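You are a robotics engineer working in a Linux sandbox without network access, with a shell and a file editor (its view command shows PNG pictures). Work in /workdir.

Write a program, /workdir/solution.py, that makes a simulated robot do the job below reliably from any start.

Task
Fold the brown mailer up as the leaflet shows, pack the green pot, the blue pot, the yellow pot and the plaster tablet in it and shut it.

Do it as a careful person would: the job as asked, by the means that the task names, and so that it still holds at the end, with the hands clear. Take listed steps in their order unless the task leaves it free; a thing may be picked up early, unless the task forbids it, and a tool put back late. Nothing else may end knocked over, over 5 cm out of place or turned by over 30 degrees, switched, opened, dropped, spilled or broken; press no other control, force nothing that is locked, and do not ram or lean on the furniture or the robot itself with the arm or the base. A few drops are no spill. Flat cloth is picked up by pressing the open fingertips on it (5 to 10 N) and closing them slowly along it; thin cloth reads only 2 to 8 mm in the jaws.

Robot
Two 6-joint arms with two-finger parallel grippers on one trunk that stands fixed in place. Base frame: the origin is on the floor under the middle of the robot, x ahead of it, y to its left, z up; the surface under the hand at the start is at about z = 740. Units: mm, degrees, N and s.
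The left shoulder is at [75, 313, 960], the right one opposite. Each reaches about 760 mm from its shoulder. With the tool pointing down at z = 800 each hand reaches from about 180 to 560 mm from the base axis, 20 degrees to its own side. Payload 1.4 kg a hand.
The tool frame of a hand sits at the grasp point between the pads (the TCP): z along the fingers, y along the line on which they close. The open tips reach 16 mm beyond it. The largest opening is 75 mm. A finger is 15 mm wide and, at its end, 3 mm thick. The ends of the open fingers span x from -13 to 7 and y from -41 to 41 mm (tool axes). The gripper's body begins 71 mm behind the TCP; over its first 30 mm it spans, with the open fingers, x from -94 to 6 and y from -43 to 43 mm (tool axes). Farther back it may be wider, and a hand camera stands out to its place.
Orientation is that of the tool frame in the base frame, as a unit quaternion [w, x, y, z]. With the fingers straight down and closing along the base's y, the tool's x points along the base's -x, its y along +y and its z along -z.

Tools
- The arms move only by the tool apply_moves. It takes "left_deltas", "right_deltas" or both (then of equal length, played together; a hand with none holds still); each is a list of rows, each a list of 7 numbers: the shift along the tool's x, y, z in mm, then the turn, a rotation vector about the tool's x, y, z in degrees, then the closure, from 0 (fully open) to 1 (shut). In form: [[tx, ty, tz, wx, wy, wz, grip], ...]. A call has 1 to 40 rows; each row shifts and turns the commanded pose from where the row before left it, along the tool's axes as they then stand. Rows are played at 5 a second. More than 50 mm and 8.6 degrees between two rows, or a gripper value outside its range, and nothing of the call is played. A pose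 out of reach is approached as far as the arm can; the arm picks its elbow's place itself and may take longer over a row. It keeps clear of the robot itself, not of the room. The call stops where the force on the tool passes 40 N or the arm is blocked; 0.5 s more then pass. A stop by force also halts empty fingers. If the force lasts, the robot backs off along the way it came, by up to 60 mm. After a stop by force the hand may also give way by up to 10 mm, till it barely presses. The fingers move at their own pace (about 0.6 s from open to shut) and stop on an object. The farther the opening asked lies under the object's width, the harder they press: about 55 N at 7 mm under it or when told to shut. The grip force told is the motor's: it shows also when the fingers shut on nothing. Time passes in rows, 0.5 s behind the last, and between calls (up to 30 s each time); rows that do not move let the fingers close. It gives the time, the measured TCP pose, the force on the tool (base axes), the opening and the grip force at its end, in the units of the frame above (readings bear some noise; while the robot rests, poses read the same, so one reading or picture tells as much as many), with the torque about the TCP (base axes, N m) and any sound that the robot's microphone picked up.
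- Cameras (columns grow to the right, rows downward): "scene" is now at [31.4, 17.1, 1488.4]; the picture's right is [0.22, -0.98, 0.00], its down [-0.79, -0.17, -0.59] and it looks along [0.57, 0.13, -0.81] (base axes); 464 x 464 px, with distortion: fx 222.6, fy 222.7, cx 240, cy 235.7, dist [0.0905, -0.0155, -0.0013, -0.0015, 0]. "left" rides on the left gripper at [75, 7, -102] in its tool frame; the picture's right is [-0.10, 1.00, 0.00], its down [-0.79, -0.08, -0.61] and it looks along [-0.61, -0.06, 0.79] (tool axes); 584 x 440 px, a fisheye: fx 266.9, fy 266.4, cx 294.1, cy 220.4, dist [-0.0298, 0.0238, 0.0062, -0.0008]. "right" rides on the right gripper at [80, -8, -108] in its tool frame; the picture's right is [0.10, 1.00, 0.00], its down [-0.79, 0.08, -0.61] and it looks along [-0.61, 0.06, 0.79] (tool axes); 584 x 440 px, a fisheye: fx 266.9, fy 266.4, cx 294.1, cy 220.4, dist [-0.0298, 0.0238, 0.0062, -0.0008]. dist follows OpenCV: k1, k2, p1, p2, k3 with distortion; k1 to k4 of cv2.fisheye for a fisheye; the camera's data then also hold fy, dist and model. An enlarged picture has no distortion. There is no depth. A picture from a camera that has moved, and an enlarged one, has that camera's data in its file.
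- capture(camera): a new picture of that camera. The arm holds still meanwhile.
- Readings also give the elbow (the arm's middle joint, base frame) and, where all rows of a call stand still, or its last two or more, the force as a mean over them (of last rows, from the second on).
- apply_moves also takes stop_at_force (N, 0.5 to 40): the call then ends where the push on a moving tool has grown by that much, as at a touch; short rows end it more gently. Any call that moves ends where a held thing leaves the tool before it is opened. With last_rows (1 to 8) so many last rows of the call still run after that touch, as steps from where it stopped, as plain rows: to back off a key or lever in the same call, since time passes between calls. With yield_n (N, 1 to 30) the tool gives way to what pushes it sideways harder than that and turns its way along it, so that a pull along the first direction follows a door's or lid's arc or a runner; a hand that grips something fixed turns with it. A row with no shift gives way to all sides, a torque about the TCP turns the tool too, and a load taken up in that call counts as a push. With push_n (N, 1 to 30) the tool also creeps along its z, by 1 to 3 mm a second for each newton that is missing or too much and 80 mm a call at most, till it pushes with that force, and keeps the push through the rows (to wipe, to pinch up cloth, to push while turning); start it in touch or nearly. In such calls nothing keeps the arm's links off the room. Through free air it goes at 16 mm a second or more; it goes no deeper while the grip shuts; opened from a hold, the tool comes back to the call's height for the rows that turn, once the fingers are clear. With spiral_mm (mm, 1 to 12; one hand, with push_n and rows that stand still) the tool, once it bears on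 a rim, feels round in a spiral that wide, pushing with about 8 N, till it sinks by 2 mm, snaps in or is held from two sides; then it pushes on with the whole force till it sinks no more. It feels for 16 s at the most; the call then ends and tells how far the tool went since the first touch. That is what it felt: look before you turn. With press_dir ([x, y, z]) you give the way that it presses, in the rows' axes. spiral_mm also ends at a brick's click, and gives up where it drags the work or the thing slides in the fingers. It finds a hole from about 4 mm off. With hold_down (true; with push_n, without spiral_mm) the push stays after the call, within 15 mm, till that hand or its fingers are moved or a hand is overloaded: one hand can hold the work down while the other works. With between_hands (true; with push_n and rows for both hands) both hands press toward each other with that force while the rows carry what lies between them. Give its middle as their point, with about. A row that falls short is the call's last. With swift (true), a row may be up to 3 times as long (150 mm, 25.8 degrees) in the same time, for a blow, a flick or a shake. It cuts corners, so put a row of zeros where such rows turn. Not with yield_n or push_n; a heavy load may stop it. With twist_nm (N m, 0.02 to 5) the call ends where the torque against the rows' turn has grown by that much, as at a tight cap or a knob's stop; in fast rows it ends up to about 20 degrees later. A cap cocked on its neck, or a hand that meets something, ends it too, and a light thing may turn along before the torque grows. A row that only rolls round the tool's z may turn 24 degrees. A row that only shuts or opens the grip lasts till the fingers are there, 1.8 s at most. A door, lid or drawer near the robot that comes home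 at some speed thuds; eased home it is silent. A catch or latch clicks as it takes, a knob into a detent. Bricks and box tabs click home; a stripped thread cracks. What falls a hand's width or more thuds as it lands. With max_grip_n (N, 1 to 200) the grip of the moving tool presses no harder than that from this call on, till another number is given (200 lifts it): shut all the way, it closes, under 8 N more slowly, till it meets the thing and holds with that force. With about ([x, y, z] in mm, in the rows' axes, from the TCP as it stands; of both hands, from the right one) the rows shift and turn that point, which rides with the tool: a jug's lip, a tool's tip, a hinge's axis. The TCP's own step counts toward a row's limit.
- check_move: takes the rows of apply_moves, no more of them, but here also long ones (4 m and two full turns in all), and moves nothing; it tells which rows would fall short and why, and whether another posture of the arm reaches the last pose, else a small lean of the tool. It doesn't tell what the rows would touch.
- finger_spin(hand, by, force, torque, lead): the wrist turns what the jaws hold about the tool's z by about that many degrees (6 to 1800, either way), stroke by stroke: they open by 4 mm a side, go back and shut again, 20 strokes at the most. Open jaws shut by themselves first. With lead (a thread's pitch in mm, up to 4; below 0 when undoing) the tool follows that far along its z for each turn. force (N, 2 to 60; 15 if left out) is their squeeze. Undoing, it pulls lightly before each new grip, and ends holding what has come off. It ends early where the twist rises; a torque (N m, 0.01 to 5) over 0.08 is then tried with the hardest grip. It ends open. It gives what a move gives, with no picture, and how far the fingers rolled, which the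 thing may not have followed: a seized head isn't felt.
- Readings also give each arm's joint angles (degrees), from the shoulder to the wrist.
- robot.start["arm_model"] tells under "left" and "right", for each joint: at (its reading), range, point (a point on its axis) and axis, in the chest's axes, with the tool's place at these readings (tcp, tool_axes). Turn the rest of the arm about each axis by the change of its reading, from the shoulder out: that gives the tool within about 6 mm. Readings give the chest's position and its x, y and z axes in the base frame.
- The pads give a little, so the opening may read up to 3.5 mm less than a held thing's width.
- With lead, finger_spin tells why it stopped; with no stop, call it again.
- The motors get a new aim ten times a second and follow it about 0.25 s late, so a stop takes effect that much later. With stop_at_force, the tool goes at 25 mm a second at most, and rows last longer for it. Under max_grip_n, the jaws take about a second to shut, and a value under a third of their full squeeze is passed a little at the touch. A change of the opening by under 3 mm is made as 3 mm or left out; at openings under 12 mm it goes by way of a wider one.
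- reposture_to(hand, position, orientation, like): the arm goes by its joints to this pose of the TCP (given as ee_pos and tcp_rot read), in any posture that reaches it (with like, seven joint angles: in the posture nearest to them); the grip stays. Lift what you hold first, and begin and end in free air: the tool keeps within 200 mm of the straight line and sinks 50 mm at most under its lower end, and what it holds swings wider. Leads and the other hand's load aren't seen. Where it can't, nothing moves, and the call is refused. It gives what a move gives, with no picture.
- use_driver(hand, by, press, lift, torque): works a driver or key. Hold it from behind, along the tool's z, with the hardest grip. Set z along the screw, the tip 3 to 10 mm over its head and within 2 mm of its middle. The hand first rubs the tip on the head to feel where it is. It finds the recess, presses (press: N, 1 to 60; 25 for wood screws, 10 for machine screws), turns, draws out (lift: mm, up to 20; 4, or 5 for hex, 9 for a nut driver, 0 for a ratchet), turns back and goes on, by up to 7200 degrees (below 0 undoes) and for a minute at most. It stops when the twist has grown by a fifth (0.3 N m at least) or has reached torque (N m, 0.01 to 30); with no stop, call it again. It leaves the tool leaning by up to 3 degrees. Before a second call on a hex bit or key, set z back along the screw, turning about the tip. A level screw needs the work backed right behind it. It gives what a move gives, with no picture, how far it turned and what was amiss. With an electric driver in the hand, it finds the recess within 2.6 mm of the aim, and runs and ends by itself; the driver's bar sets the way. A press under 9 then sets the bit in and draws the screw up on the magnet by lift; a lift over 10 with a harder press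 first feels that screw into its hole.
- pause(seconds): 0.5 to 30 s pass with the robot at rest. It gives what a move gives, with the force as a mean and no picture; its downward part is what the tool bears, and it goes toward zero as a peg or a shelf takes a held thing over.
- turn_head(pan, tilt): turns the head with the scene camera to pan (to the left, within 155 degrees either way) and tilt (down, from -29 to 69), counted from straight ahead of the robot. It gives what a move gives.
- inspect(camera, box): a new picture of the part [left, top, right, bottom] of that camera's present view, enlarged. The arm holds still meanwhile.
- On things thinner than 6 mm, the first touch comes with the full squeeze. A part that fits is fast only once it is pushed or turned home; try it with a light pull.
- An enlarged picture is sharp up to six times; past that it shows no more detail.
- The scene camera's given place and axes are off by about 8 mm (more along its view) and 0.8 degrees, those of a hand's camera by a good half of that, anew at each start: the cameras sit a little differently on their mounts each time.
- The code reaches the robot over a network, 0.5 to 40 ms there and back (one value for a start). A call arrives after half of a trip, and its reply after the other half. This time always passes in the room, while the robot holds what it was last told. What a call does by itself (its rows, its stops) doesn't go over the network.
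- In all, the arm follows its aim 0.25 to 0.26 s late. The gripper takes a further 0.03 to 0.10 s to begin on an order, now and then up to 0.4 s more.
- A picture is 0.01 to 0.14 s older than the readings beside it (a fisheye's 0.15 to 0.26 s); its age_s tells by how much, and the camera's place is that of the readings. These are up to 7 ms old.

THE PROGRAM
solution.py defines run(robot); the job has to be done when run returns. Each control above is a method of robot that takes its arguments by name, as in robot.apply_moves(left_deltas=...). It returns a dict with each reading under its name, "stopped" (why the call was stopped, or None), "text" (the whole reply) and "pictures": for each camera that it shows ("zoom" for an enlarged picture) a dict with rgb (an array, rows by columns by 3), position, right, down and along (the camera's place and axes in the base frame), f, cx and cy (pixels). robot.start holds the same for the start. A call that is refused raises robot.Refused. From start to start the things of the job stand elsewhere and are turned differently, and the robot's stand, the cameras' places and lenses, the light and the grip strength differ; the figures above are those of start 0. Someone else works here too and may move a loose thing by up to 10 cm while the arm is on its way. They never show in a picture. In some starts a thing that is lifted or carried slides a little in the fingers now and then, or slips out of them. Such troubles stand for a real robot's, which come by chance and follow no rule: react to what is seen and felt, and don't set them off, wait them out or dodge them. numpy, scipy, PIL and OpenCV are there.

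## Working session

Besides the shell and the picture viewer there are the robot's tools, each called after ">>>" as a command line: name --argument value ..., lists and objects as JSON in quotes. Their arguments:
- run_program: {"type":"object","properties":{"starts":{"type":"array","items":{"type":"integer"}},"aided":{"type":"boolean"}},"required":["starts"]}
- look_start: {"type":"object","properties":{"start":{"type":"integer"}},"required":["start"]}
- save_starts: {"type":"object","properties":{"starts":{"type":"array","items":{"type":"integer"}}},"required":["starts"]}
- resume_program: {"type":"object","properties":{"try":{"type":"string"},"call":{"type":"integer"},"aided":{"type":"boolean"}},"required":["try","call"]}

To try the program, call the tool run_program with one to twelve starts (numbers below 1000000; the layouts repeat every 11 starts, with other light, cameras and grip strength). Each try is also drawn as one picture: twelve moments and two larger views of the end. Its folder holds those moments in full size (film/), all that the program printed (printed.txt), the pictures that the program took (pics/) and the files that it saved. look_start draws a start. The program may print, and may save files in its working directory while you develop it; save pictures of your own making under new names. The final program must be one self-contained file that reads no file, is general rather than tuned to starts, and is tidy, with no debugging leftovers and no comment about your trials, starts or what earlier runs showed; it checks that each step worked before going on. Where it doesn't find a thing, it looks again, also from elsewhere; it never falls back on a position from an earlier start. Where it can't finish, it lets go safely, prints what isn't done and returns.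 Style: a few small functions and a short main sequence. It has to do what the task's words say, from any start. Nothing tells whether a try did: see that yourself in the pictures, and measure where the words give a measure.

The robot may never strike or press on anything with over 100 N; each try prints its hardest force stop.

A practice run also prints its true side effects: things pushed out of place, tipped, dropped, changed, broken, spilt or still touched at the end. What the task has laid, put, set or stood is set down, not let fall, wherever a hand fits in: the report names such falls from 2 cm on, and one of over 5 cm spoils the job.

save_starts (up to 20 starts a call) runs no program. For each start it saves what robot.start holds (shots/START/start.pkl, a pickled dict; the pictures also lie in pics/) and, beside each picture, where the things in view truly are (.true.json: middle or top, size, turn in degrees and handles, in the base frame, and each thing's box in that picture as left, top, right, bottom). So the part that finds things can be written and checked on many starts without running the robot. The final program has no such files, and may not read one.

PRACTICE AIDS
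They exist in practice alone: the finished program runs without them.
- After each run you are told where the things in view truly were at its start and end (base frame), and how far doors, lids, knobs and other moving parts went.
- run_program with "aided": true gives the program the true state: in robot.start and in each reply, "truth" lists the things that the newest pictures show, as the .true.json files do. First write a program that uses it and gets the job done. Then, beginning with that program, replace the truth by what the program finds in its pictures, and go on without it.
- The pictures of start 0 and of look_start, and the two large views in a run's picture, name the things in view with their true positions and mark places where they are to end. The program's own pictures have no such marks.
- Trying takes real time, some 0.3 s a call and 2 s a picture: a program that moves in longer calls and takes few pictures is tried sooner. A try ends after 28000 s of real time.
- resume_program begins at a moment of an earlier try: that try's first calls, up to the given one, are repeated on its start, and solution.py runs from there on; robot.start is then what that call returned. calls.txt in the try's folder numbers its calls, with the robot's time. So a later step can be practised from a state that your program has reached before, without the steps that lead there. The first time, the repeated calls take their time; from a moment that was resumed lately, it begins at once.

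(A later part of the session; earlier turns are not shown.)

>>> run_program --starts '[22,23,24,25,26,27,28,29,30,31,32]' --aided true

```text
start 22: the program ran to its end; ended at 571 s after 332 calls; force stops 0; side effects: none; picture: runs/079_start22/film.png
truly, at the start (base frame, mm): brown mailer middle [416.0, 61.0, 741.0], turned -94.0 degrees; green pot middle [593.0, 257.0, 754.0], turned 108.0 degrees; brown mailer inside top [420.0, 61.0, 743.0], turned -94.0 degrees; blue pot middle [528.0, 335.0, 754.0], turned 101.0 degrees; yellow pot middle [586.0, -125.0, 754.0], turned 16.0 degrees; plaster tablet middle [559.0, -210.0, 750.0], turned -95.0 degrees; tall blue weir middle [500.0, -400.0, 784.0], turned -90.0 degrees; middle yellow weir middle [500.0, -440.0, 779.0], turned -90.0 degrees; trap lid middle [388.0, -595.0, 753.0], turned -90.0 degrees; low green weir middle [500.0, -360.0, 774.0], turned -90.0 degrees; trap tank middle [570.0, -608.0, 792.0], turned -90.0 degrees; brown mailer left inner wall middle [428.0, 246.0, 741.0], turned to 0.0 degrees (shut 90.0, open 0.0); brown mailer right inner wall middle [404.0, -125.0, 741.0], turned to 0.0 degrees (shut 90.0, open 0.0); brown mailer left front ear middle [351.0, 186.0, 741.0], turned to -0.0 degrees (shut 90.0, open 0.0); brown mailer left wall top middle [426.0, 218.0, 741.0], turned to 0.0 degrees (shut 90.0, open 0.0); brown mailer right wall top middle [406.0, -97.0, 741.0], turned to 0.0 degrees (shut 90.0, open 0.0)
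truly, at the end (base frame, mm): brown mailer middle [512.0, -173.0, 777.0], turned -123.0 degrees; green pot middle [506.0, -239.0, 765.0], turned 12.0 degrees; blue pot middle [529.0, -205.0, 765.0], turned -17.0 degrees; yellow pot middle [552.0, -170.0, 765.0], turned 50.0 degrees; plaster tablet middle [553.0, -208.0, 792.0], turned -93.0 degrees; tall blue weir middle [500.0, -400.0, 784.0], turned -90.0 degrees; brown mailer right wall top middle [488.0, -278.0, 812.0], turned to 86.7 degrees (shut 90.0, open 0.0); brown mailer right outer wall middle [471.0, -270.0, 795.0], turned to 89.4 degrees (shut 90.0, open 0.0); middle yellow weir middle [500.0, -440.0, 779.0], turned -90.0 degrees; brown mailer right inner wall middle [475.0, -265.0, 795.0], turned to 92.4 degrees (shut 90.0, open 0.0); low green weir middle [500.0, -360.0, 774.0], turned -90.0 degrees; brown mailer right lid wing middle [540.0, -324.0, 806.0], turned to 0.3 degrees (shut 90.0, open 0.0); trap lid middle [388.0, -595.0, 753.0], turned -90.0 degrees; brown mailer front wall middle [500.0, -165.0, 831.0], turned to 89.9 degrees (shut 90.0, open 0.0); brown mailer lid middle [601.0, -232.0, 806.0], turned to 1.0 degrees (shut 90.0, open 0.0); brown mailer back wall middle [555.0, -202.0, 758.0], turned to 88.7 degrees (shut 90.0, open 0.0)
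truly, parts that move: brown mailer left inner wall turns from 90 (shut) to 0 (open) degrees: 0 at the start, 0 to 109.7 on the way, 97 at the end; brown mailer right inner wall turns from 90 (shut) to 0 (open) degrees: 0 at the start, 0 to 110.4 on the way, 92.4 at the end; brown mailer left front ear turns from 90 (shut) to 0 (open) degrees: -0 at the start, -0 to 172 on the way, 89.4 at the end; brown mailer left wall top turns from 90 (shut) to 0 (open) degrees: 0 at the start, 0 to 98.6 on the way, 82.1 at the end; brown mailer right wall top turns from 90 (shut) to 0 (open) degrees: 0 at the start, 0 to 98.8 on the way, 86.7 at the end; brown mailer left outer wall turns from 90 (shut) to 0 (open) degrees: -0 at the start, -2 to 90.8 on the way, 89.5 at the end; brown mailer left back ear turns from 90 (shut) to 0 (open) degrees: 0 at the start, -6.6 to 171.8 on the way, 89.4 at the end; brown mailer front wall turns from 90 (shut) to 0 (open) degrees: 0 at the start, 0 to 92.5 on the way, 89.9 at the end
last tablet fails green tablet

start 23: the program ran to its end; ended at 833 s after 469 calls; force stops 0; side effects: none; picture: runs/079_start23/film.png
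truly, at the start (base frame, mm): brown mailer middle [437.0, 119.0, 741.0], turned -81.0 degrees; green pot middle [666.0, 391.0, 754.0], turned 88.0 degrees; brown mailer inside top [441.0, 119.0, 743.0], turned -81.0 degrees; blue pot middle [406.0, 400.0, 754.0], turned 85.0 degrees; yellow pot middle [614.0, -112.0, 754.0], turned -114.0 degrees; plaster tablet middle [485.0, -141.0, 750.0], turned -28.0 degrees; brown mailer left front ear middle [345.0, 226.0, 741.0], turned to -0.0 degrees (shut 90.0, open 0.0); brown mailer left outer wall middle [416.0, 246.0, 741.0], turned to -0.0 degrees (shut 90.0, open 0.0); brown mailer left wall top middle [411.0, 274.0, 741.0], turned to 0.0 degrees (shut 90.0, open 0.0); trap lid middle [438.0, -545.0, 753.0], turned -90.0 degrees; brown mailer left inner wall middle [407.0, 302.0, 741.0], turned to 0.0 degrees (shut 90.0, open 0.0); brown mailer front wall middle [363.0, 107.0, 741.0], turned to 0.0 degrees (shut 90.0, open 0.0); middle yellow weir middle [550.0, -390.0, 779.0], turned -90.0 degrees; tall blue weir middle [550.0, -350.0, 784.0], turned -90.0 degrees; brown mailer left back ear middle [489.0, 250.0, 741.0], turned to 0.0 degrees (shut 90.0, open 0.0); low green weir middle [550.0, -310.0, 774.0], turned -90.0 degrees
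truly, at the end (base frame, mm): brown mailer middle [406.0, 32.0, 741.0], turned -95.0 degrees; green pot middle [401.0, -27.0, 757.0], turned -12.0 degrees; brown mailer inside top [410.0, 32.0, 743.0], turned -95.0 degrees; blue pot middle [410.0, 13.0, 757.0], turned -23.0 degrees; yellow pot middle [407.0, 57.0, 757.0], turned -49.0 degrees; plaster tablet middle [412.0, 96.0, 753.0], turned -5.0 degrees; trap lid middle [438.0, -545.0, 753.0], turned -90.0 degrees; middle yellow weir middle [550.0, -390.0, 779.0], turned -90.0 degrees; tall blue weir middle [550.0, -350.0, 784.0], turned -90.0 degrees; low green weir middle [550.0, -310.0, 774.0], turned -90.0 degrees; brown mailer left wall top middle [414.0, 132.0, 793.0], turned to 81.8 degrees (shut 90.0, open 0.0); brown mailer left outer wall middle [414.0, 135.0, 767.0], turned to 89.5 degrees (shut 90.0, open 0.0); brown mailer left inner wall middle [413.0, 128.0, 769.0], turned to 97.3 degrees (shut 90.0, open 0.0); brown mailer left lid wing middle [413.0, 120.0, 772.0], turned to 103.2 degrees (shut 90.0, open 0.0); brown mailer right wall top middle [398.0, -68.0, 793.0], turned to 81.6 degrees (shut 90.0, open 0.0); brown mailer right front ear middle [369.0, -65.0, 766.0], turned to 89.4 degrees (shut 90.0, open 0.0)
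truly, parts that move: brown mailer left front ear turns from 90 (shut) to 0 (open) degrees: -0 at the start, -0 to 172 on the way, 89.4 at the end; brown mailer left outer wall turns from 90 (shut) to 0 (open) degrees: -0 at the start, -2.1 to 90.8 on the way, 89.5 at the end; brown mailer left wall top turns from 90 (shut) to 0 (open) degrees: 0 at the start, 0 to 98.6 on the way, 81.8 at the end; brown mailer left inner wall turns from 90 (shut) to 0 (open) degrees: 0 at the start, 0 to 108 on the way, 97.3 at the end; brown mailer front wall turns from 90 (shut) to 0 (open) degrees: 0 at the start, 0 to 93 on the way, 89 at the end; brown mailer left back ear turns from 90 (shut) to 0 (open) degrees: 0 at the start, -5.6 to 172 on the way, 89.4 at the end; brown mailer back wall turns from 90 (shut) to 0 (open) degrees: -0 at the start, -0 to 140.2 on the way, 91.5 at the end; brown mailer lid turns from 90 (shut) to 0 (open) degrees: -0 at the start, -1.9 to 91.3 on the way, 91.3 at the end
all done
last shut fails rollR tablet shut

start 24: the program ran to its end; ended at 792 s after 434 calls; force stops 0; side effects: none; picture: runs/079_start24/film.png
truly, at the start (base frame, mm): brown mailer middle [436.0, 67.0, 741.0], turned -69.0 degrees; green pot middle [342.0, 322.0, 754.0], turned -88.0 degrees; brown mailer inside top [439.0, 69.0, 743.0], turned -69.0 degrees; blue pot middle [583.0, 288.0, 754.0], turned -149.0 degrees; yellow pot middle [532.0, -232.0, 754.0], turned 127.0 degrees; plaster tablet middle [340.0, -190.0, 750.0], turned 94.0 degrees; brown mailer left wall top middle [379.0, 214.0, 741.0], turned to 0.0 degrees (shut 90.0, open 0.0); brown mailer left inner wall middle [369.0, 241.0, 741.0], turned to 0.0 degrees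 (shut 90.0, open 0.0); brown mailer left front ear middle [324.0, 154.0, 741.0], turned to -0.0 degrees (shut 90.0, open 0.0); brown mailer left outer wall middle [389.0, 187.0, 741.0], turned to -0.0 degrees (shut 90.0, open 0.0); brown mailer left back ear middle [460.0, 206.0, 741.0], turned to 0.0 degrees (shut 90.0, open 0.0); brown mailer front wall middle [366.0, 40.0, 741.0], turned to 0.0 degrees (shut 90.0, open 0.0); brown mailer right front ear middle [411.0, -72.0, 741.0], turned to -0.0 degrees (shut 90.0, open 0.0); brown mailer left lid wing middle [534.0, 223.0, 741.0], turned to 0.0 degrees (shut 90.0, open 0.0); brown mailer back wall middle [505.0, 94.0, 741.0], turned to -0.0 degrees (shut 90.0, open 0.0); brown mailer right outer wall middle [482.0, -53.0, 741.0], turned to -0.0 degrees (shut 90.0, open 0.0)
truly, at the end (base frame, mm): brown mailer middle [390.0, 38.0, 741.0], turned -105.0 degrees; green pot middle [373.0, -21.0, 757.0], turned 165.0 degrees; brown mailer inside top [394.0, 37.0, 743.0], turned -105.0 degrees; blue pot middle [385.0, 17.0, 757.0], turned 110.0 degrees; yellow pot middle [398.0, 58.0, 757.0], turned -167.0 degrees; plaster tablet middle [407.0, 95.0, 753.0], turned 164.0 degrees; tall blue weir middle [500.0, -400.0, 784.0], turned -90.0 degrees; middle yellow weir middle [500.0, -440.0, 779.0], turned -90.0 degrees; low green weir middle [500.0, -360.0, 774.0], turned -90.0 degrees; trap lid middle [388.0, -595.0, 753.0], turned -90.0 degrees; brown mailer left front ear middle [390.0, 142.0, 766.0], turned to 89.5 degrees (shut 90.0, open 0.0); brown mailer left lid wing middle [421.0, 122.0, 822.0], turned to 99.3 degrees (shut 90.0, open 0.0); brown mailer left wall top middle [417.0, 135.0, 793.0], turned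 to 85.7 degrees (shut 90.0, open 0.0); brown mailer left outer wall middle [418.0, 138.0, 767.0], turned to 89.4 degrees (shut 90.0, open 0.0); brown mailer left inner wall middle [416.0, 131.0, 768.0], turned to 93.5 degrees (shut 90.0, open 0.0); brown mailer right lid wing middle [373.0, -51.0, 822.0], turned to 95.4 degrees (shut 90.0, open 0.0)
truly, parts that move: brown mailer left wall top turns from 90 (shut) to 0 (open) degrees: 0 at the start, 0 to 98.6 on the way, 85.7 at the end; brown mailer left inner wall turns from 90 (shut) to 0 (open) degrees: 0 at the start, 0 to 112.2 on the way, 93.5 at the end; brown mailer left front ear turns from 90 (shut) to 0 (open) degrees: -0 at the start, -0 to 172 on the way, 89.5 at the end; brown mailer left outer wall turns from 90 (shut) to 0 (open) degrees: -0 at the start, -2 to 90.8 on the way, 89.4 at the end; brown mailer left back ear turns from 90 (shut) to 0 (open) degrees: 0 at the start, -5.8 to 171.3 on the way, 89.4 at the end; brown mailer front wall turns from 90 (shut) to 0 (open) degrees: 0 at the start, 0 to 92.8 on the way, 89.5 at the end; brown mailer right front ear turns from 90 (shut) to 0 (open) degrees: -0 at the start, -0.7 to 172 on the way, 89.4 at the end; brown mailer left lid wing turns from 90 (shut) to 0 (open) degrees: 0 at the start, -0.1 to 170.1 on the way, 99.3 at the end
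all done
last shut fails rollR rollL green shut shut

start 25: the program ran to its end; ended at 975 s after 574 calls; force stops 0; side effects: none; picture: runs/079_start25/film.png
truly, at the start (base frame, mm): brown mailer middle [546.0, 142.0, 741.0], turned 94.0 degrees; green pot middle [653.0, 343.0, 754.0], turned 71.0 degrees; brown mailer inside top [542.0, 141.0, 743.0], turned 94.0 degrees; blue pot middle [538.0, 375.0, 754.0], turned 69.0 degrees; yellow pot middle [485.0, -148.0, 754.0], turned -66.0 degrees; plaster tablet middle [590.0, -258.0, 750.0], turned 106.0 degrees; trap lid middle [438.0, -595.0, 753.0], turned -90.0 degrees; tall blue weir middle [550.0, -400.0, 784.0], turned -90.0 degrees; middle yellow weir middle [550.0, -440.0, 779.0], turned -90.0 degrees; low green weir middle [550.0, -360.0, 774.0], turned -90.0 degrees; brown mailer right lid wing middle [391.0, 241.0, 741.0], turned to 0.0 degrees (shut 90.0, open 0.0); brown mailer right back ear middle [465.0, 257.0, 741.0], turned to 0.0 degrees (shut 90.0, open 0.0); trap tank middle [620.0, -609.0, 792.0], turned -90.0 degrees; brown mailer right inner wall middle [533.0, 327.0, 741.0], turned to 0.0 degrees (shut 90.0, open 0.0); brown mailer right wall top middle [535.0, 299.0, 741.0], turned to 0.0 degrees (shut 90.0, open 0.0); brown mailer right outer wall middle [537.0, 270.0, 741.0], turned to -0.0 degrees (shut 90.0, open 0.0)
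truly, at the end (base frame, mm): brown mailer middle [411.0, 44.0, 741.0], turned -93.0 degrees; green pot middle [406.0, -16.0, 757.0], turned -23.0 degrees; blue pot middle [412.0, 22.0, 757.0], turned -33.0 degrees; yellow pot middle [412.0, 68.0, 757.0], turned -1.0 degrees; plaster tablet middle [416.0, 109.0, 753.0], turned 176.0 degrees; tall blue weir middle [550.0, -400.0, 784.0], turned -90.0 degrees; middle yellow weir middle [550.0, -440.0, 779.0], turned -90.0 degrees; low green weir middle [550.0, -360.0, 774.0], turned -90.0 degrees; trap lid middle [438.0, -595.0, 753.0], turned -90.0 degrees; brown mailer left wall top middle [416.0, 145.0, 793.0], turned to 82.8 degrees (shut 90.0, open 0.0); brown mailer left front ear middle [388.0, 146.0, 766.0], turned to 89.4 degrees (shut 90.0, open 0.0); brown mailer left outer wall middle [416.0, 148.0, 767.0], turned to 89.5 degrees (shut 90.0, open 0.0); brown mailer left lid wing middle [413.0, 132.0, 786.0], turned to 105.6 degrees (shut 90.0, open 0.0); brown mailer left inner wall middle [416.0, 141.0, 769.0], turned to 96.3 degrees (shut 90.0, open 0.0); brown mailer right wall top middle [406.0, -56.0, 793.0], turned to 80.3 degrees (shut 90.0, open 0.0); brown mailer right front ear middle [378.0, -54.0, 766.0], turned to 89.4 degrees (shut 90.0, open 0.0)
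truly, parts that move: brown mailer right lid wing turns from 90 (shut) to 0 (open) degrees: 0 at the start, -0.4 to 166.7 on the way, 96 at the end; brown mailer right back ear turns from 90 (shut) to 0 (open) degrees: 0 at the start, 0 to 172 on the way, 89.4 at the end; brown mailer right inner wall turns from 90 (shut) to 0 (open) degrees: 0 at the start, 0 to 107 on the way, 98.8 at the end; brown mailer right wall top turns from 90 (shut) to 0 (open) degrees: 0 at the start, 0 to 98.6 on the way, 80.3 at the end; brown mailer right outer wall turns from 90 (shut) to 0 (open) degrees: -0 at the start, -0 to 92.6 on the way, 89.5 at the end; brown mailer tuck flap turns from 90 (shut) to 0 (open) degrees: -0 at the start, -1.9 to 120.7 on the way, 99.7 at the end; brown mailer back wall turns from 90 (shut) to 0 (open) degrees: -0 at the start, -0.1 to 140.1 on the way, 91 at the end; brown mailer lid turns from 90 (shut) to 0 (open) degrees: -0 at the start, -3.3 to 76.4 on the way, 76.1 at the end
all done
last shut fails side rollR straight shut

start 26: the program ran to its end; ended at 1082 s after 622 calls; force stops 0; side effects: none; picture: runs/079_start26/film.png
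truly, at the start (base frame, mm): brown mailer middle [490.0, 81.0, 741.0], turned -116.0 degrees; green pot middle [663.0, 235.0, 754.0], turned -34.0 degrees; brown mailer inside top [494.0, 79.0, 743.0], turned -116.0 degrees; blue pot middle [499.0, 378.0, 754.0], turned 138.0 degrees; yellow pot middle [496.0, -136.0, 754.0], turned -46.0 degrees; plaster tablet middle [512.0, -251.0, 750.0], turned 88.0 degrees; brown mailer right inner wall middle [407.0, -85.0, 741.0], turned to 0.0 degrees (shut 90.0, open 0.0); brown mailer right wall top middle [420.0, -60.0, 741.0], turned to 0.0 degrees (shut 90.0, open 0.0); brown mailer right front ear middle [371.0, 5.0, 741.0], turned to -0.0 degrees (shut 90.0, open 0.0); brown mailer right outer wall middle [433.0, -34.0, 741.0], turned to -0.0 degrees (shut 90.0, open 0.0); brown mailer right back ear middle [502.0, -60.0, 741.0], turned to 0.0 degrees (shut 90.0, open 0.0); brown mailer front wall middle [424.0, 114.0, 741.0], turned to 0.0 degrees (shut 90.0, open 0.0); brown mailer right lid wing middle [573.0, -84.0, 741.0], turned to 0.0 degrees (shut 90.0, open 0.0); brown mailer left front ear middle [479.0, 222.0, 741.0], turned to -0.0 degrees (shut 90.0, open 0.0); brown mailer back wall middle [557.0, 48.0, 741.0], turned to -0.0 degrees (shut 90.0, open 0.0); brown mailer left outer wall middle [548.0, 196.0, 741.0], turned to -0.0 degrees (shut 90.0, open 0.0)
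truly, at the end (base frame, mm): brown mailer middle [464.0, 39.0, 741.0], turned -98.0 degrees; green pot middle [480.0, -37.0, 757.0], turned -119.0 degrees; brown mailer inside top [468.0, 38.0, 743.0], turned -98.0 degrees; blue pot middle [471.0, 11.0, 757.0], turned 31.0 degrees; yellow pot middle [478.0, 59.0, 757.0], turned 16.0 degrees; plaster tablet middle [480.0, 97.0, 753.0], turned 171.0 degrees; trap lid middle [488.0, -545.0, 753.0], turned -90.0 degrees; middle yellow weir middle [600.0, -390.0, 779.0], turned -90.0 degrees; tall blue weir middle [600.0, -350.0, 784.0], turned -90.0 degrees; low green weir middle [600.0, -310.0, 774.0], turned -90.0 degrees; brown mailer left wall top middle [478.0, 138.0, 793.0], turned to 81.4 degrees (shut 90.0, open 0.0); brown mailer left lid wing middle [492.0, 123.0, 831.0], turned to 103.5 degrees (shut 90.0, open 0.0); brown mailer left outer wall middle [479.0, 141.0, 767.0], turned to 89.5 degrees (shut 90.0, open 0.0); brown mailer left inner wall middle [478.0, 134.0, 769.0], turned to 97.7 degrees (shut 90.0, open 0.0); brown mailer left back ear middle [506.0, 134.0, 766.0], turned to 89.4 degrees (shut 90.0, open 0.0); brown mailer right lid wing middle [467.0, -52.0, 831.0], turned to 97.0 degrees (shut 90.0, open 0.0)
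truly, parts that move: brown mailer right inner wall turns from 90 (shut) to 0 (open) degrees: 0 at the start, 0 to 108.2 on the way, 96.7 at the end; brown mailer right wall top turns from 90 (shut) to 0 (open) degrees: 0 at the start, 0 to 84.2 on the way, 82.5 at the end; brown mailer right front ear turns from 90 (shut) to 0 (open) degrees: -0 at the start, -0.7 to 172 on the way, 89.4 at the end; brown mailer right outer wall turns from 90 (shut) to 0 (open) degrees: -0 at the start, -0 to 90.8 on the way, 89.5 at the end; brown mailer right back ear turns from 90 (shut) to 0 (open) degrees: 0 at the start, 0 to 171.1 on the way, 89.4 at the end; brown mailer front wall turns from 90 (shut) to 0 (open) degrees: 0 at the start, 0 to 92.7 on the way, 89.7 at the end; brown mailer right lid wing turns from 90 (shut) to 0 (open) degrees: 0 at the start, -0.7 to 168.1 on the way, 97 at the end; brown mailer left front ear turns from 90 (shut) to 0 (open) degrees: -0 at the start, -0 to 172 on the way, 89.4 at the end
last shut fails walls earsR earsL rollL shut shut shut

start 27: the program ran to its end; ended at 701 s after 401 calls; force stops 0; side effects: none; picture: runs/079_start27/film.png
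truly, at the start (base frame, mm): brown mailer middle [441.0, -25.0, 741.0], turned -90.0 degrees; green pot middle [515.0, 218.0, 754.0], turned 84.0 degrees; brown mailer inside top [445.0, -25.0, 743.0], turned -90.0 degrees; blue pot middle [615.0, 246.0, 754.0], turned -45.0 degrees; yellow pot middle [630.0, -264.0, 754.0], turned -81.0 degrees; plaster tablet middle [435.0, -302.0, 750.0], turned -66.0 degrees; trap lid middle [438.0, -645.0, 753.0], turned -90.0 degrees; tall blue weir middle [550.0, -450.0, 784.0], turned -90.0 degrees; middle yellow weir middle [550.0, -490.0, 779.0], turned -90.0 degrees; low green weir middle [550.0, -410.0, 774.0], turned -90.0 degrees; brown mailer right inner wall middle [440.0, -211.0, 741.0], turned to 0.0 degrees (shut 90.0, open 0.0); brown mailer left inner wall middle [441.0, 160.0, 741.0], turned to 0.0 degrees (shut 90.0, open 0.0); brown mailer right wall top middle [440.0, -183.0, 741.0], turned to 0.0 degrees (shut 90.0, open 0.0); brown mailer right front ear middle [367.0, -146.0, 741.0], turned to -0.0 degrees (shut 90.0, open 0.0); brown mailer left wall top middle [441.0, 132.0, 741.0], turned to 0.0 degrees (shut 90.0, open 0.0); brown mailer left front ear middle [368.0, 96.0, 741.0], turned to -0.0 degrees (shut 90.0, open 0.0)
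truly, at the end (base frame, mm): brown mailer middle [394.0, 2.0, 741.0], turned -89.0 degrees; blue pot middle [404.0, -25.0, 757.0], turned -126.0 degrees; yellow pot middle [395.0, 13.0, 757.0], turned 9.0 degrees; plaster tablet middle [392.0, 65.0, 753.0], turned 0.0 degrees; low green weir middle [550.0, -410.0, 774.0], turned -90.0 degrees; tall blue weir middle [550.0, -450.0, 784.0], turned -90.0 degrees; middle yellow weir middle [550.0, -490.0, 779.0], turned -90.0 degrees; brown mailer right wall top middle [396.0, -99.0, 793.0], turned to 87.8 degrees (shut 90.0, open 0.0); brown mailer right front ear middle [368.0, -99.0, 766.0], turned to 89.4 degrees (shut 90.0, open 0.0); brown mailer right outer wall middle [396.0, -102.0, 767.0], turned to 89.4 degrees (shut 90.0, open 0.0); brown mailer right lid wing middle [393.0, -88.0, 783.0], turned to 97.2 degrees (shut 90.0, open 0.0); brown mailer right inner wall middle [396.0, -95.0, 768.0], turned to 91.4 degrees (shut 90.0, open 0.0); trap lid middle [438.0, -645.0, 753.0], turned -90.0 degrees; brown mailer left wall top middle [392.0, 102.0, 793.0], turned to 81.7 degrees (shut 90.0, open 0.0); brown mailer left front ear middle [364.0, 101.0, 766.0], turned to 89.4 degrees (shut 90.0, open 0.0); brown mailer left outer wall middle [392.0, 105.0, 767.0], turned to 89.5 degrees (shut 90.0, open 0.0)
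truly, parts that move: brown mailer right inner wall turns from 90 (shut) to 0 (open) degrees: 0 at the start, 0 to 103.4 on the way, 91.4 at the end; brown mailer left inner wall turns from 90 (shut) to 0 (open) degrees: 0 at the start, 0 to 98.9 on the way, 97.8 at the end; brown mailer right wall top turns from 90 (shut) to 0 (open) degrees: 0 at the start, 0 to 98.6 on the way, 87.8 at the end; brown mailer right front ear turns from 90 (shut) to 0 (open) degrees: -0 at the start, -0.7 to 172 on the way, 89.4 at the end; brown mailer left wall top turns from 90 (shut) to 0 (open) degrees: 0 at the start, 0 to 98.6 on the way, 81.7 at the end; brown mailer left front ear turns from 90 (shut) to 0 (open) degrees: -0 at the start, -0 to 172 on the way, 89.4 at the end; brown mailer left outer wall turns from 90 (shut) to 0 (open) degrees: -0 at the start, -1.9 to 90.8 on the way, 89.5 at the end; brown mailer right outer wall turns from 90 (shut) to 0 (open) degrees: -0 at the start, -0 to 90.8 on the way, 89.4 at the end
all done
last shut fails blue wing shut

start 28: the program ran to its end; ended at 563 s after 294 calls; force stops 0; side effects: none; picture: runs/079_start28/film.png
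truly, at the start (base frame, mm): brown mailer middle [400.0, -27.0, 741.0], turned -118.0 degrees; green pot middle [348.0, 265.0, 754.0], turned 46.0 degrees; brown mailer inside top [404.0, -28.0, 743.0], turned -118.0 degrees; blue pot middle [561.0, 302.0, 754.0], turned 134.0 degrees; yellow pot middle [297.0, -377.0, 754.0], turned 50.0 degrees; plaster tablet middle [426.0, -240.0, 750.0], turned -130.0 degrees; brown mailer left front ear middle [392.0, 115.0, 741.0], turned to -0.0 degrees (shut 90.0, open 0.0); brown mailer front wall middle [334.0, 8.0, 741.0], turned to 0.0 degrees (shut 90.0, open 0.0); brown mailer right inner wall middle [313.0, -191.0, 741.0], turned to 0.0 degrees (shut 90.0, open 0.0); brown mailer right wall top middle [326.0, -166.0, 741.0], turned to 0.0 degrees (shut 90.0, open 0.0); brown mailer right outer wall middle [340.0, -140.0, 741.0], turned to -0.0 degrees (shut 90.0, open 0.0); brown mailer right front ear middle [279.0, -99.0, 741.0], turned to -0.0 degrees (shut 90.0, open 0.0); brown mailer left outer wall middle [461.0, 87.0, 741.0], turned to -0.0 degrees (shut 90.0, open 0.0); brown mailer left wall top middle [474.0, 113.0, 741.0], turned to 0.0 degrees (shut 90.0, open 0.0); brown mailer left inner wall middle [487.0, 138.0, 741.0], turned to 0.0 degrees (shut 90.0, open 0.0); brown mailer right back ear middle [408.0, -168.0, 741.0], turned to 0.0 degrees (shut 90.0, open 0.0)
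truly, at the end (base frame, mm): brown mailer middle [365.0, -47.0, 741.0], turned -92.0 degrees; green pot middle [352.0, 294.0, 754.0], turned 52.0 degrees; brown mailer inside top [369.0, -47.0, 743.0], turned -92.0 degrees; blue pot middle [561.0, 302.0, 754.0], turned 134.0 degrees; yellow pot middle [297.0, -377.0, 754.0], turned 50.0 degrees; plaster tablet middle [498.0, -312.0, 750.0], turned -92.0 degrees; tall blue weir middle [450.0, -450.0, 784.0], turned -90.0 degrees; low green weir middle [450.0, -410.0, 774.0], turned -90.0 degrees; middle yellow weir middle [450.0, -490.0, 779.0], turned -90.0 degrees; brown mailer right lid wing middle [411.0, -159.0, 841.0], turned to -1.3 degrees (shut 90.0, open 0.0); brown mailer right wall top middle [361.0, -147.0, 793.0], turned to 87.6 degrees (shut 90.0, open 0.0); brown mailer right outer wall middle [361.0, -151.0, 767.0], turned to 89.4 degrees (shut 90.0, open 0.0); brown mailer right inner wall middle [361.0, -143.0, 768.0], turned to 91.6 degrees (shut 90.0, open 0.0); trap lid middle [338.0, -645.0, 753.0], turned -90.0 degrees; brown mailer left wall top middle [371.0, 88.0, 785.0], turned to 26.2 degrees (shut 90.0, open 0.0); brown mailer tuck flap middle [417.0, -50.0, 909.0], turned to 1.0 degrees (shut 90.0, open 0.0)
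truly, parts that move: brown mailer left front ear turns from 90 (shut) to 0 (open) degrees: -0 at the start, -0 to 172 on the way, 94.9 at the end; brown mailer front wall turns from 90 (shut) to 0 (open) degrees: 0 at the start, 0 to 92.5 on the way, 89.3 at the end; brown mailer right inner wall turns from 90 (shut) to 0 (open) degrees: 0 at the start, 0 to 111.1 on the way, 91.6 at the end; brown mailer right wall top turns from 90 (shut) to 0 (open) degrees: 0 at the start, 0 to 98.7 on the way, 87.6 at the end; brown mailer right outer wall turns from 90 (shut) to 0 (open) degrees: -0 at the start, -0 to 90.8 on the way, 89.4 at the end; brown mailer right front ear turns from 90 (shut) to 0 (open) degrees: -0 at the start, -0.7 to 172 on the way, 89.4 at the end; brown mailer left outer wall turns from 90 (shut) to 0 (open) degrees: -0 at the start, -1.7 to 90.8 on the way, 51.9 at the end; brown mailer left wall top turns from 90 (shut) to 0 (open) degrees: 0 at the start, -5.1 to 97.7 on the way, 26.2 at the end
last rollL fails walls rollL rollL rollL

start 29: the program ran to its end; ended at 523 s after 276 calls; force stops 0; side effects: post box on the floor; picture: runs/079_start29/film.png
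truly, at the start (base frame, mm): brown mailer middle [482.0, 59.0, 741.0], turned 135.0 degrees; green pot middle [510.0, 243.0, 754.0], turned 5.0 degrees; brown mailer inside top [479.0, 57.0, 743.0], turned 135.0 degrees; blue pot middle [625.0, 227.0, 754.0], turned -115.0 degrees; yellow pot middle [387.0, -287.0, 754.0], turned 50.0 degrees; plaster tablet middle [548.0, -275.0, 750.0], turned -179.0 degrees; brown mailer tuck flap middle [329.0, -95.0, 741.0], turned to -0.0 degrees (shut 90.0, open 0.0); brown mailer lid middle [378.0, -46.0, 741.0], turned to -0.0 degrees (shut 90.0, open 0.0); brown mailer left lid wing middle [456.0, -123.0, 741.0], turned to 0.0 degrees (shut 90.0, open 0.0); brown mailer right lid wing middle [299.0, 31.0, 741.0], turned to 0.0 degrees (shut 90.0, open 0.0); brown mailer back wall middle [429.0, 6.0, 741.0], turned to -0.0 degrees (shut 90.0, open 0.0); brown mailer left back ear middle [516.0, -78.0, 741.0], turned to 0.0 degrees (shut 90.0, open 0.0); brown mailer right back ear middle [344.0, 92.0, 741.0], turned to 0.0 degrees (shut 90.0, open 0.0); brown mailer left outer wall middle [574.0, -31.0, 741.0], turned to -0.0 degrees (shut 90.0, open 0.0); brown mailer right outer wall middle [390.0, 150.0, 741.0], turned to -0.0 degrees (shut 90.0, open 0.0); brown mailer left wall top middle [594.0, -51.0, 741.0], turned to -0.0 degrees (shut 90.0, open 0.0)
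truly, at the end (base frame, mm): brown mailer middle [154.0, -366.0, 1.0], turned -82.0 degrees; green pot middle [412.0, 260.0, 754.0], turned 6.0 degrees; brown mailer inside top [158.0, -365.0, 3.0], turned -82.0 degrees; blue pot middle [538.0, 272.0, 754.0], turned -110.0 degrees; yellow pot middle [389.0, -383.0, 754.0], turned 33.0 degrees; plaster tablet middle [548.0, -275.0, 750.0], turned -179.0 degrees; low green weir middle [550.0, -460.0, 774.0], turned -90.0 degrees; tall blue weir middle [550.0, -500.0, 784.0], turned -90.0 degrees; middle yellow weir middle [550.0, -540.0, 779.0], turned -90.0 degrees; trap lid middle [438.0, -695.0, 753.0], turned -90.0 degrees
truly, parts that move: brown mailer tuck flap turns from 90 (shut) to 0 (open) degrees: -0 at the start, -0 to 1.3 on the way, 0.5 at the end; brown mailer lid turns from 90 (shut) to 0 (open) degrees: -0 at the start, -1.5 to 13.9 on the way, -0.5 at the end; brown mailer left lid wing turns from 90 (shut) to 0 (open) degrees: 0 at the start, 0 to 1.8 on the way, 0.2 at the end; brown mailer right lid wing turns from 90 (shut) to 0 (open) degrees: 0 at the start, -1.5 to 1.4 on the way, -1.4 at the end; brown mailer back wall turns from 90 (shut) to 0 (open) degrees: -0 at the start, -0 to 140.2 on the way, 67.1 at the end; brown mailer left back ear turns from 90 (shut) to 0 (open) degrees: 0 at the start, -5.6 to 172 on the way, 98.9 at the end; brown mailer right back ear turns from 90 (shut) to 0 (open) degrees: 0 at the start, 0 to 171.9 on the way, 93.8 at the end; brown mailer left outer wall turns from 90 (shut) to 0 (open) degrees: -0 at the start, -1.8 to 1.1 on the way, 0.2 at the end
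last rollR fails walls earsR earsL rollR

start 30: the program ran to its end; ended at 981 s after 532 calls; force stops 0; side effects: none; picture: runs/079_start30/film.png
truly, at the start (base frame, mm): brown mailer middle [362.0, 94.0, 741.0], turned -127.0 degrees; green pot middle [273.0, 293.0, 754.0], turned 148.0 degrees; brown mailer inside top [365.0, 92.0, 743.0], turned -127.0 degrees; blue pot middle [394.0, 297.0, 754.0], turned 88.0 degrees; yellow pot middle [589.0, -264.0, 754.0], turned 10.0 degrees; plaster tablet middle [337.0, -213.0, 750.0], turned 156.0 degrees; brown mailer left front ear middle [375.0, 235.0, 741.0], turned to -0.0 degrees (shut 90.0, open 0.0); brown mailer right back ear middle [348.0, -46.0, 741.0], turned to 0.0 degrees (shut 90.0, open 0.0); brown mailer right wall top middle [267.0, -33.0, 741.0], turned to 0.0 degrees (shut 90.0, open 0.0); brown mailer right inner wall middle [251.0, -55.0, 741.0], turned to 0.0 degrees (shut 90.0, open 0.0); brown mailer front wall middle [302.0, 139.0, 741.0], turned to 0.0 degrees (shut 90.0, open 0.0); brown mailer right outer wall middle [285.0, -9.0, 741.0], turned to -0.0 degrees (shut 90.0, open 0.0); brown mailer right lid wing middle [415.0, -83.0, 741.0], turned to 0.0 degrees (shut 90.0, open 0.0); brown mailer left outer wall middle [438.0, 198.0, 741.0], turned to -0.0 degrees (shut 90.0, open 0.0); brown mailer left wall top middle [456.0, 221.0, 741.0], turned to 0.0 degrees (shut 90.0, open 0.0); brown mailer left inner wall middle [472.0, 243.0, 741.0], turned to 0.0 degrees (shut 90.0, open 0.0)
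truly, at the end (base frame, mm): brown mailer middle [421.0, 52.0, 741.0], turned -94.0 degrees; green pot middle [421.0, -13.0, 757.0], turned -25.0 degrees; brown mailer inside top [425.0, 52.0, 743.0], turned -94.0 degrees; blue pot middle [427.0, 28.0, 757.0], turned -6.0 degrees; yellow pot middle [422.0, 69.0, 757.0], turned 89.0 degrees; plaster tablet middle [429.0, 120.0, 753.0], turned 175.0 degrees; tall blue weir middle [450.0, -400.0, 784.0], turned -90.0 degrees; middle yellow weir middle [450.0, -440.0, 779.0], turned -90.0 degrees; low green weir middle [450.0, -360.0, 774.0], turned -90.0 degrees; trap lid middle [338.0, -595.0, 753.0], turned -90.0 degrees; brown mailer left wall top middle [427.0, 152.0, 793.0], turned to 80.1 degrees (shut 90.0, open 0.0); brown mailer left lid wing middle [447.0, 139.0, 835.0], turned to 103.3 degrees (shut 90.0, open 0.0); brown mailer left outer wall middle [427.0, 156.0, 767.0], turned to 89.5 degrees (shut 90.0, open 0.0); brown mailer left inner wall middle [427.0, 149.0, 769.0], turned to 99.0 degrees (shut 90.0, open 0.0); brown mailer left back ear middle [455.0, 151.0, 766.0], turned to 89.4 degrees (shut 90.0, open 0.0); trap tank middle [520.0, -608.0, 792.0], turned -90.0 degrees
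truly, parts that move: brown mailer left front ear turns from 90 (shut) to 0 (open) degrees: -0 at the start, -0 to 172 on the way, 89.4 at the end; brown mailer right back ear turns from 90 (shut) to 0 (open) degrees: 0 at the start, 0 to 172 on the way, 89.4 at the end; brown mailer right wall top turns from 90 (shut) to 0 (open) degrees: 0 at the start, 0 to 98.7 on the way, 86 at the end; brown mailer right inner wall turns from 90 (shut) to 0 (open) degrees: 0 at the start, 0 to 110.3 on the way, 93.2 at the end; brown mailer front wall turns from 90 (shut) to 0 (open) degrees: 0 at the start, 0 to 93 on the way, 89.7 at the end; brown mailer right outer wall turns from 90 (shut) to 0 (open) degrees: -0 at the start, -0 to 90.8 on the way, 89.4 at the end; brown mailer right lid wing turns from 90 (shut) to 0 (open) degrees: 0 at the start, -0.5 to 170.1 on the way, 99.4 at the end; brown mailer left outer wall turns from 90 (shut) to 0 (open) degrees: -0 at the start, -1.7 to 90.6 on the way, 89.5 at the end
last shut fails walls earsL straight blue tablet wing shut shut shut

start 31: the program ran to its end; ended at 878 s after 510 calls; force stops 0; side effects: none; picture: runs/079_start31/film.png
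truly, at the start (base frame, mm): brown mailer middle [374.0, 130.0, 741.0], turned -73.0 degrees; green pot middle [276.0, 379.0, 754.0], turned 16.0 degrees; brown mailer inside top [378.0, 131.0, 743.0], turned -73.0 degrees; blue pot middle [415.0, 406.0, 754.0], turned 127.0 degrees; yellow pot middle [312.0, -233.0, 754.0], turned 88.0 degrees; plaster tablet middle [337.0, -110.0, 750.0], turned -118.0 degrees; brown mailer right front ear middle [339.0, -7.0, 741.0], turned to -0.0 degrees (shut 90.0, open 0.0); brown mailer front wall middle [303.0, 109.0, 741.0], turned to 0.0 degrees (shut 90.0, open 0.0); brown mailer right outer wall middle [411.0, 7.0, 741.0], turned to -0.0 degrees (shut 90.0, open 0.0); brown mailer right wall top middle [419.0, -21.0, 741.0], turned to 0.0 degrees (shut 90.0, open 0.0); brown mailer right inner wall middle [427.0, -48.0, 741.0], turned to 0.0 degrees (shut 90.0, open 0.0); brown mailer left wall top middle [329.0, 281.0, 741.0], turned to 0.0 degrees (shut 90.0, open 0.0); brown mailer left outer wall middle [337.0, 254.0, 741.0], turned to -0.0 degrees (shut 90.0, open 0.0); brown mailer left inner wall middle [321.0, 308.0, 741.0], turned to 0.0 degrees (shut 90.0, open 0.0); brown mailer left back ear middle [409.0, 267.0, 741.0], turned to 0.0 degrees (shut 90.0, open 0.0); brown mailer left front ear middle [269.0, 225.0, 741.0], turned to -0.0 degrees (shut 90.0, open 0.0)
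truly, at the end (base frame, mm): brown mailer middle [400.0, 18.0, 741.0], turned -99.0 degrees; green pot middle [396.0, -43.0, 757.0], turned -150.0 degrees; blue pot middle [402.0, 0.0, 757.0], turned 17.0 degrees; yellow pot middle [406.0, 41.0, 757.0], turned 107.0 degrees; plaster tablet middle [411.0, 79.0, 753.0], turned -7.0 degrees; middle yellow weir middle [450.0, -390.0, 779.0], turned -90.0 degrees; tall blue weir middle [450.0, -350.0, 784.0], turned -90.0 degrees; trap lid middle [338.0, -545.0, 753.0], turned -90.0 degrees; low green weir middle [451.0, -310.0, 774.0], turned -90.0 degrees; brown mailer left wall top middle [415.0, 117.0, 793.0], turned to 82.6 degrees (shut 90.0, open 0.0); trap tank middle [520.0, -558.0, 792.0], turned -90.0 degrees; brown mailer left front ear middle [387.0, 121.0, 766.0], turned to 89.4 degrees (shut 90.0, open 0.0); brown mailer left outer wall middle [416.0, 120.0, 767.0], turned to 89.5 degrees (shut 90.0, open 0.0); brown mailer left lid wing middle [411.0, 103.0, 786.0], turned to 107.8 degrees (shut 90.0, open 0.0); brown mailer left inner wall middle [415.0, 113.0, 769.0], turned to 96.5 degrees (shut 90.0, open 0.0); brown mailer right wall top middle [385.0, -81.0, 793.0], turned to 83.0 degrees (shut 90.0, open 0.0)
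truly, parts that move: brown mailer right front ear turns from 90 (shut) to 0 (open) degrees: -0 at the start, -0.7 to 172 on the way, 89.4 at the end; brown mailer front wall turns from 90 (shut) to 0 (open) degrees: 0 at the start, 0 to 93 on the way, 88.9 at the end; brown mailer right outer wall turns from 90 (shut) to 0 (open) degrees: -0 at the start, -0 to 90.8 on the way, 89.5 at the end; brown mailer right wall top turns from 90 (shut) to 0 (open) degrees: 0 at the start, 0 to 98.8 on the way, 83 at the end; brown mailer right inner wall turns from 90 (shut) to 0 (open) degrees: 0 at the start, 0 to 109.5 on the way, 96.1 at the end; brown mailer left wall top turns from 90 (shut) to 0 (open) degrees: 0 at the start, 0 to 98.5 on the way, 82.6 at the end; brown mailer left outer wall turns from 90 (shut) to 0 (open) degrees: -0 at the start, -1.7 to 90.8 on the way, 89.5 at the end; brown mailer left inner wall turns from 90 (shut) to 0 (open) degrees: 0 at the start, 0 to 104.4 on the way, 96.5 at the end
all done
last shut fails blue yellow tablet wing shut

start 32: the program ran to its end; ended at 659 s after 363 calls; force stops 0; side effects: none; picture: runs/079_start32/film.png
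truly, at the start (base frame, mm): brown mailer middle [557.0, -10.0, 741.0], turned 61.0 degrees; green pot middle [452.0, 253.0, 754.0], turned 21.0 degrees; brown mailer inside top [553.0, -8.0, 743.0], turned 61.0 degrees; blue pot middle [337.0, 216.0, 754.0], turned 168.0 degrees; yellow pot middle [463.0, -280.0, 754.0], turned 83.0 degrees; plaster tablet middle [375.0, -225.0, 750.0], turned -108.0 degrees; brown mailer left lid wing middle [374.0, -34.0, 741.0], turned to 0.0 degrees (shut 90.0, open 0.0); brown mailer left back ear middle [434.0, -80.0, 741.0], turned to 0.0 degrees (shut 90.0, open 0.0); brown mailer left inner wall middle [466.0, -172.0, 741.0], turned to 0.0 degrees (shut 90.0, open 0.0); brown mailer left wall top middle [480.0, -148.0, 741.0], turned to 0.0 degrees (shut 90.0, open 0.0); brown mailer left outer wall middle [494.0, -123.0, 741.0], turned to -0.0 degrees (shut 90.0, open 0.0); brown mailer tuck flap middle [367.0, 96.0, 741.0], turned to -0.0 degrees (shut 90.0, open 0.0); brown mailer lid middle [428.0, 62.0, 741.0], turned to -0.0 degrees (shut 90.0, open 0.0); brown mailer back wall middle [492.0, 26.0, 741.0], turned to -0.0 degrees (shut 90.0, open 0.0); brown mailer left front ear middle [562.0, -151.0, 741.0], turned to -0.0 degrees (shut 90.0, open 0.0); brown mailer right lid wing middle [481.0, 158.0, 741.0], turned to 0.0 degrees (shut 90.0, open 0.0)
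truly, at the end (base frame, mm): brown mailer middle [442.0, -23.0, 741.0], turned -94.0 degrees; green pot middle [452.0, 253.0, 754.0], turned 21.0 degrees; brown mailer inside top [446.0, -24.0, 743.0], turned -94.0 degrees; blue pot middle [342.0, 262.0, 754.0], turned 177.0 degrees; yellow pot middle [534.0, -286.0, 754.0], turned 79.0 degrees; plaster tablet middle [375.0, -372.0, 750.0], turned -105.0 degrees; low green weir middle [500.0, -460.0, 774.0], turned -90.0 degrees; tall blue weir middle [500.0, -500.0, 784.0], turned -90.0 degrees; middle yellow weir middle [500.0, -540.0, 779.0], turned -90.0 degrees; brown mailer right inner wall middle [431.0, -209.0, 742.0], turned to 0.1 degrees (shut 90.0, open 0.0); brown mailer right wall top middle [433.0, -181.0, 742.0], turned to 0.2 degrees (shut 90.0, open 0.0); brown mailer right front ear middle [390.0, -120.0, 773.0], turned to 91.2 degrees (shut 90.0, open 0.0); brown mailer left inner wall middle [454.0, 162.0, 742.0], turned to -0.2 degrees (shut 90.0, open 0.0); brown mailer right outer wall middle [434.0, -152.0, 742.0], turned to 0.4 degrees (shut 90.0, open 0.0); brown mailer right lid wing middle [509.0, -138.0, 838.0], turned to -1.4 degrees (shut 90.0, open 0.0); brown mailer left wall top middle [452.0, 134.0, 742.0], turned to -0.1 degrees (shut 90.0, open 0.0)
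truly, parts that move: brown mailer left lid wing turns from 90 (shut) to 0 (open) degrees: 0 at the start, -2.5 to 1.4 on the way, -1.3 at the end; brown mailer left back ear turns from 90 (shut) to 0 (open) degrees: 0 at the start, -6 to 172 on the way, 113.5 at the end; brown mailer left inner wall turns from 90 (shut) to 0 (open) degrees: 0 at the start, -0.2 to 0.1 on the way, -0.2 at the end; brown mailer left wall top turns from 90 (shut) to 0 (open) degrees: 0 at the start, -0.1 to 0.2 on the way, -0.1 at the end; brown mailer left outer wall turns from 90 (shut) to 0 (open) degrees: -0 at the start, -1.7 to 1 on the way, 0.8 at the end; brown mailer tuck flap turns from 90 (shut) to 0 (open) degrees: -0 at the start, -0 to 1.3 on the way, 0.9 at the end; brown mailer lid turns from 90 (shut) to 0 (open) degrees: -0 at the start, -0.7 to 14.4 on the way, -0.7 at the end; brown mailer back wall turns from 90 (shut) to 0 (open) degrees: -0 at the start, -0.1 to 140.3 on the way, 76.5 at the end
last rollR fails walls side rollR rollR rollR
```

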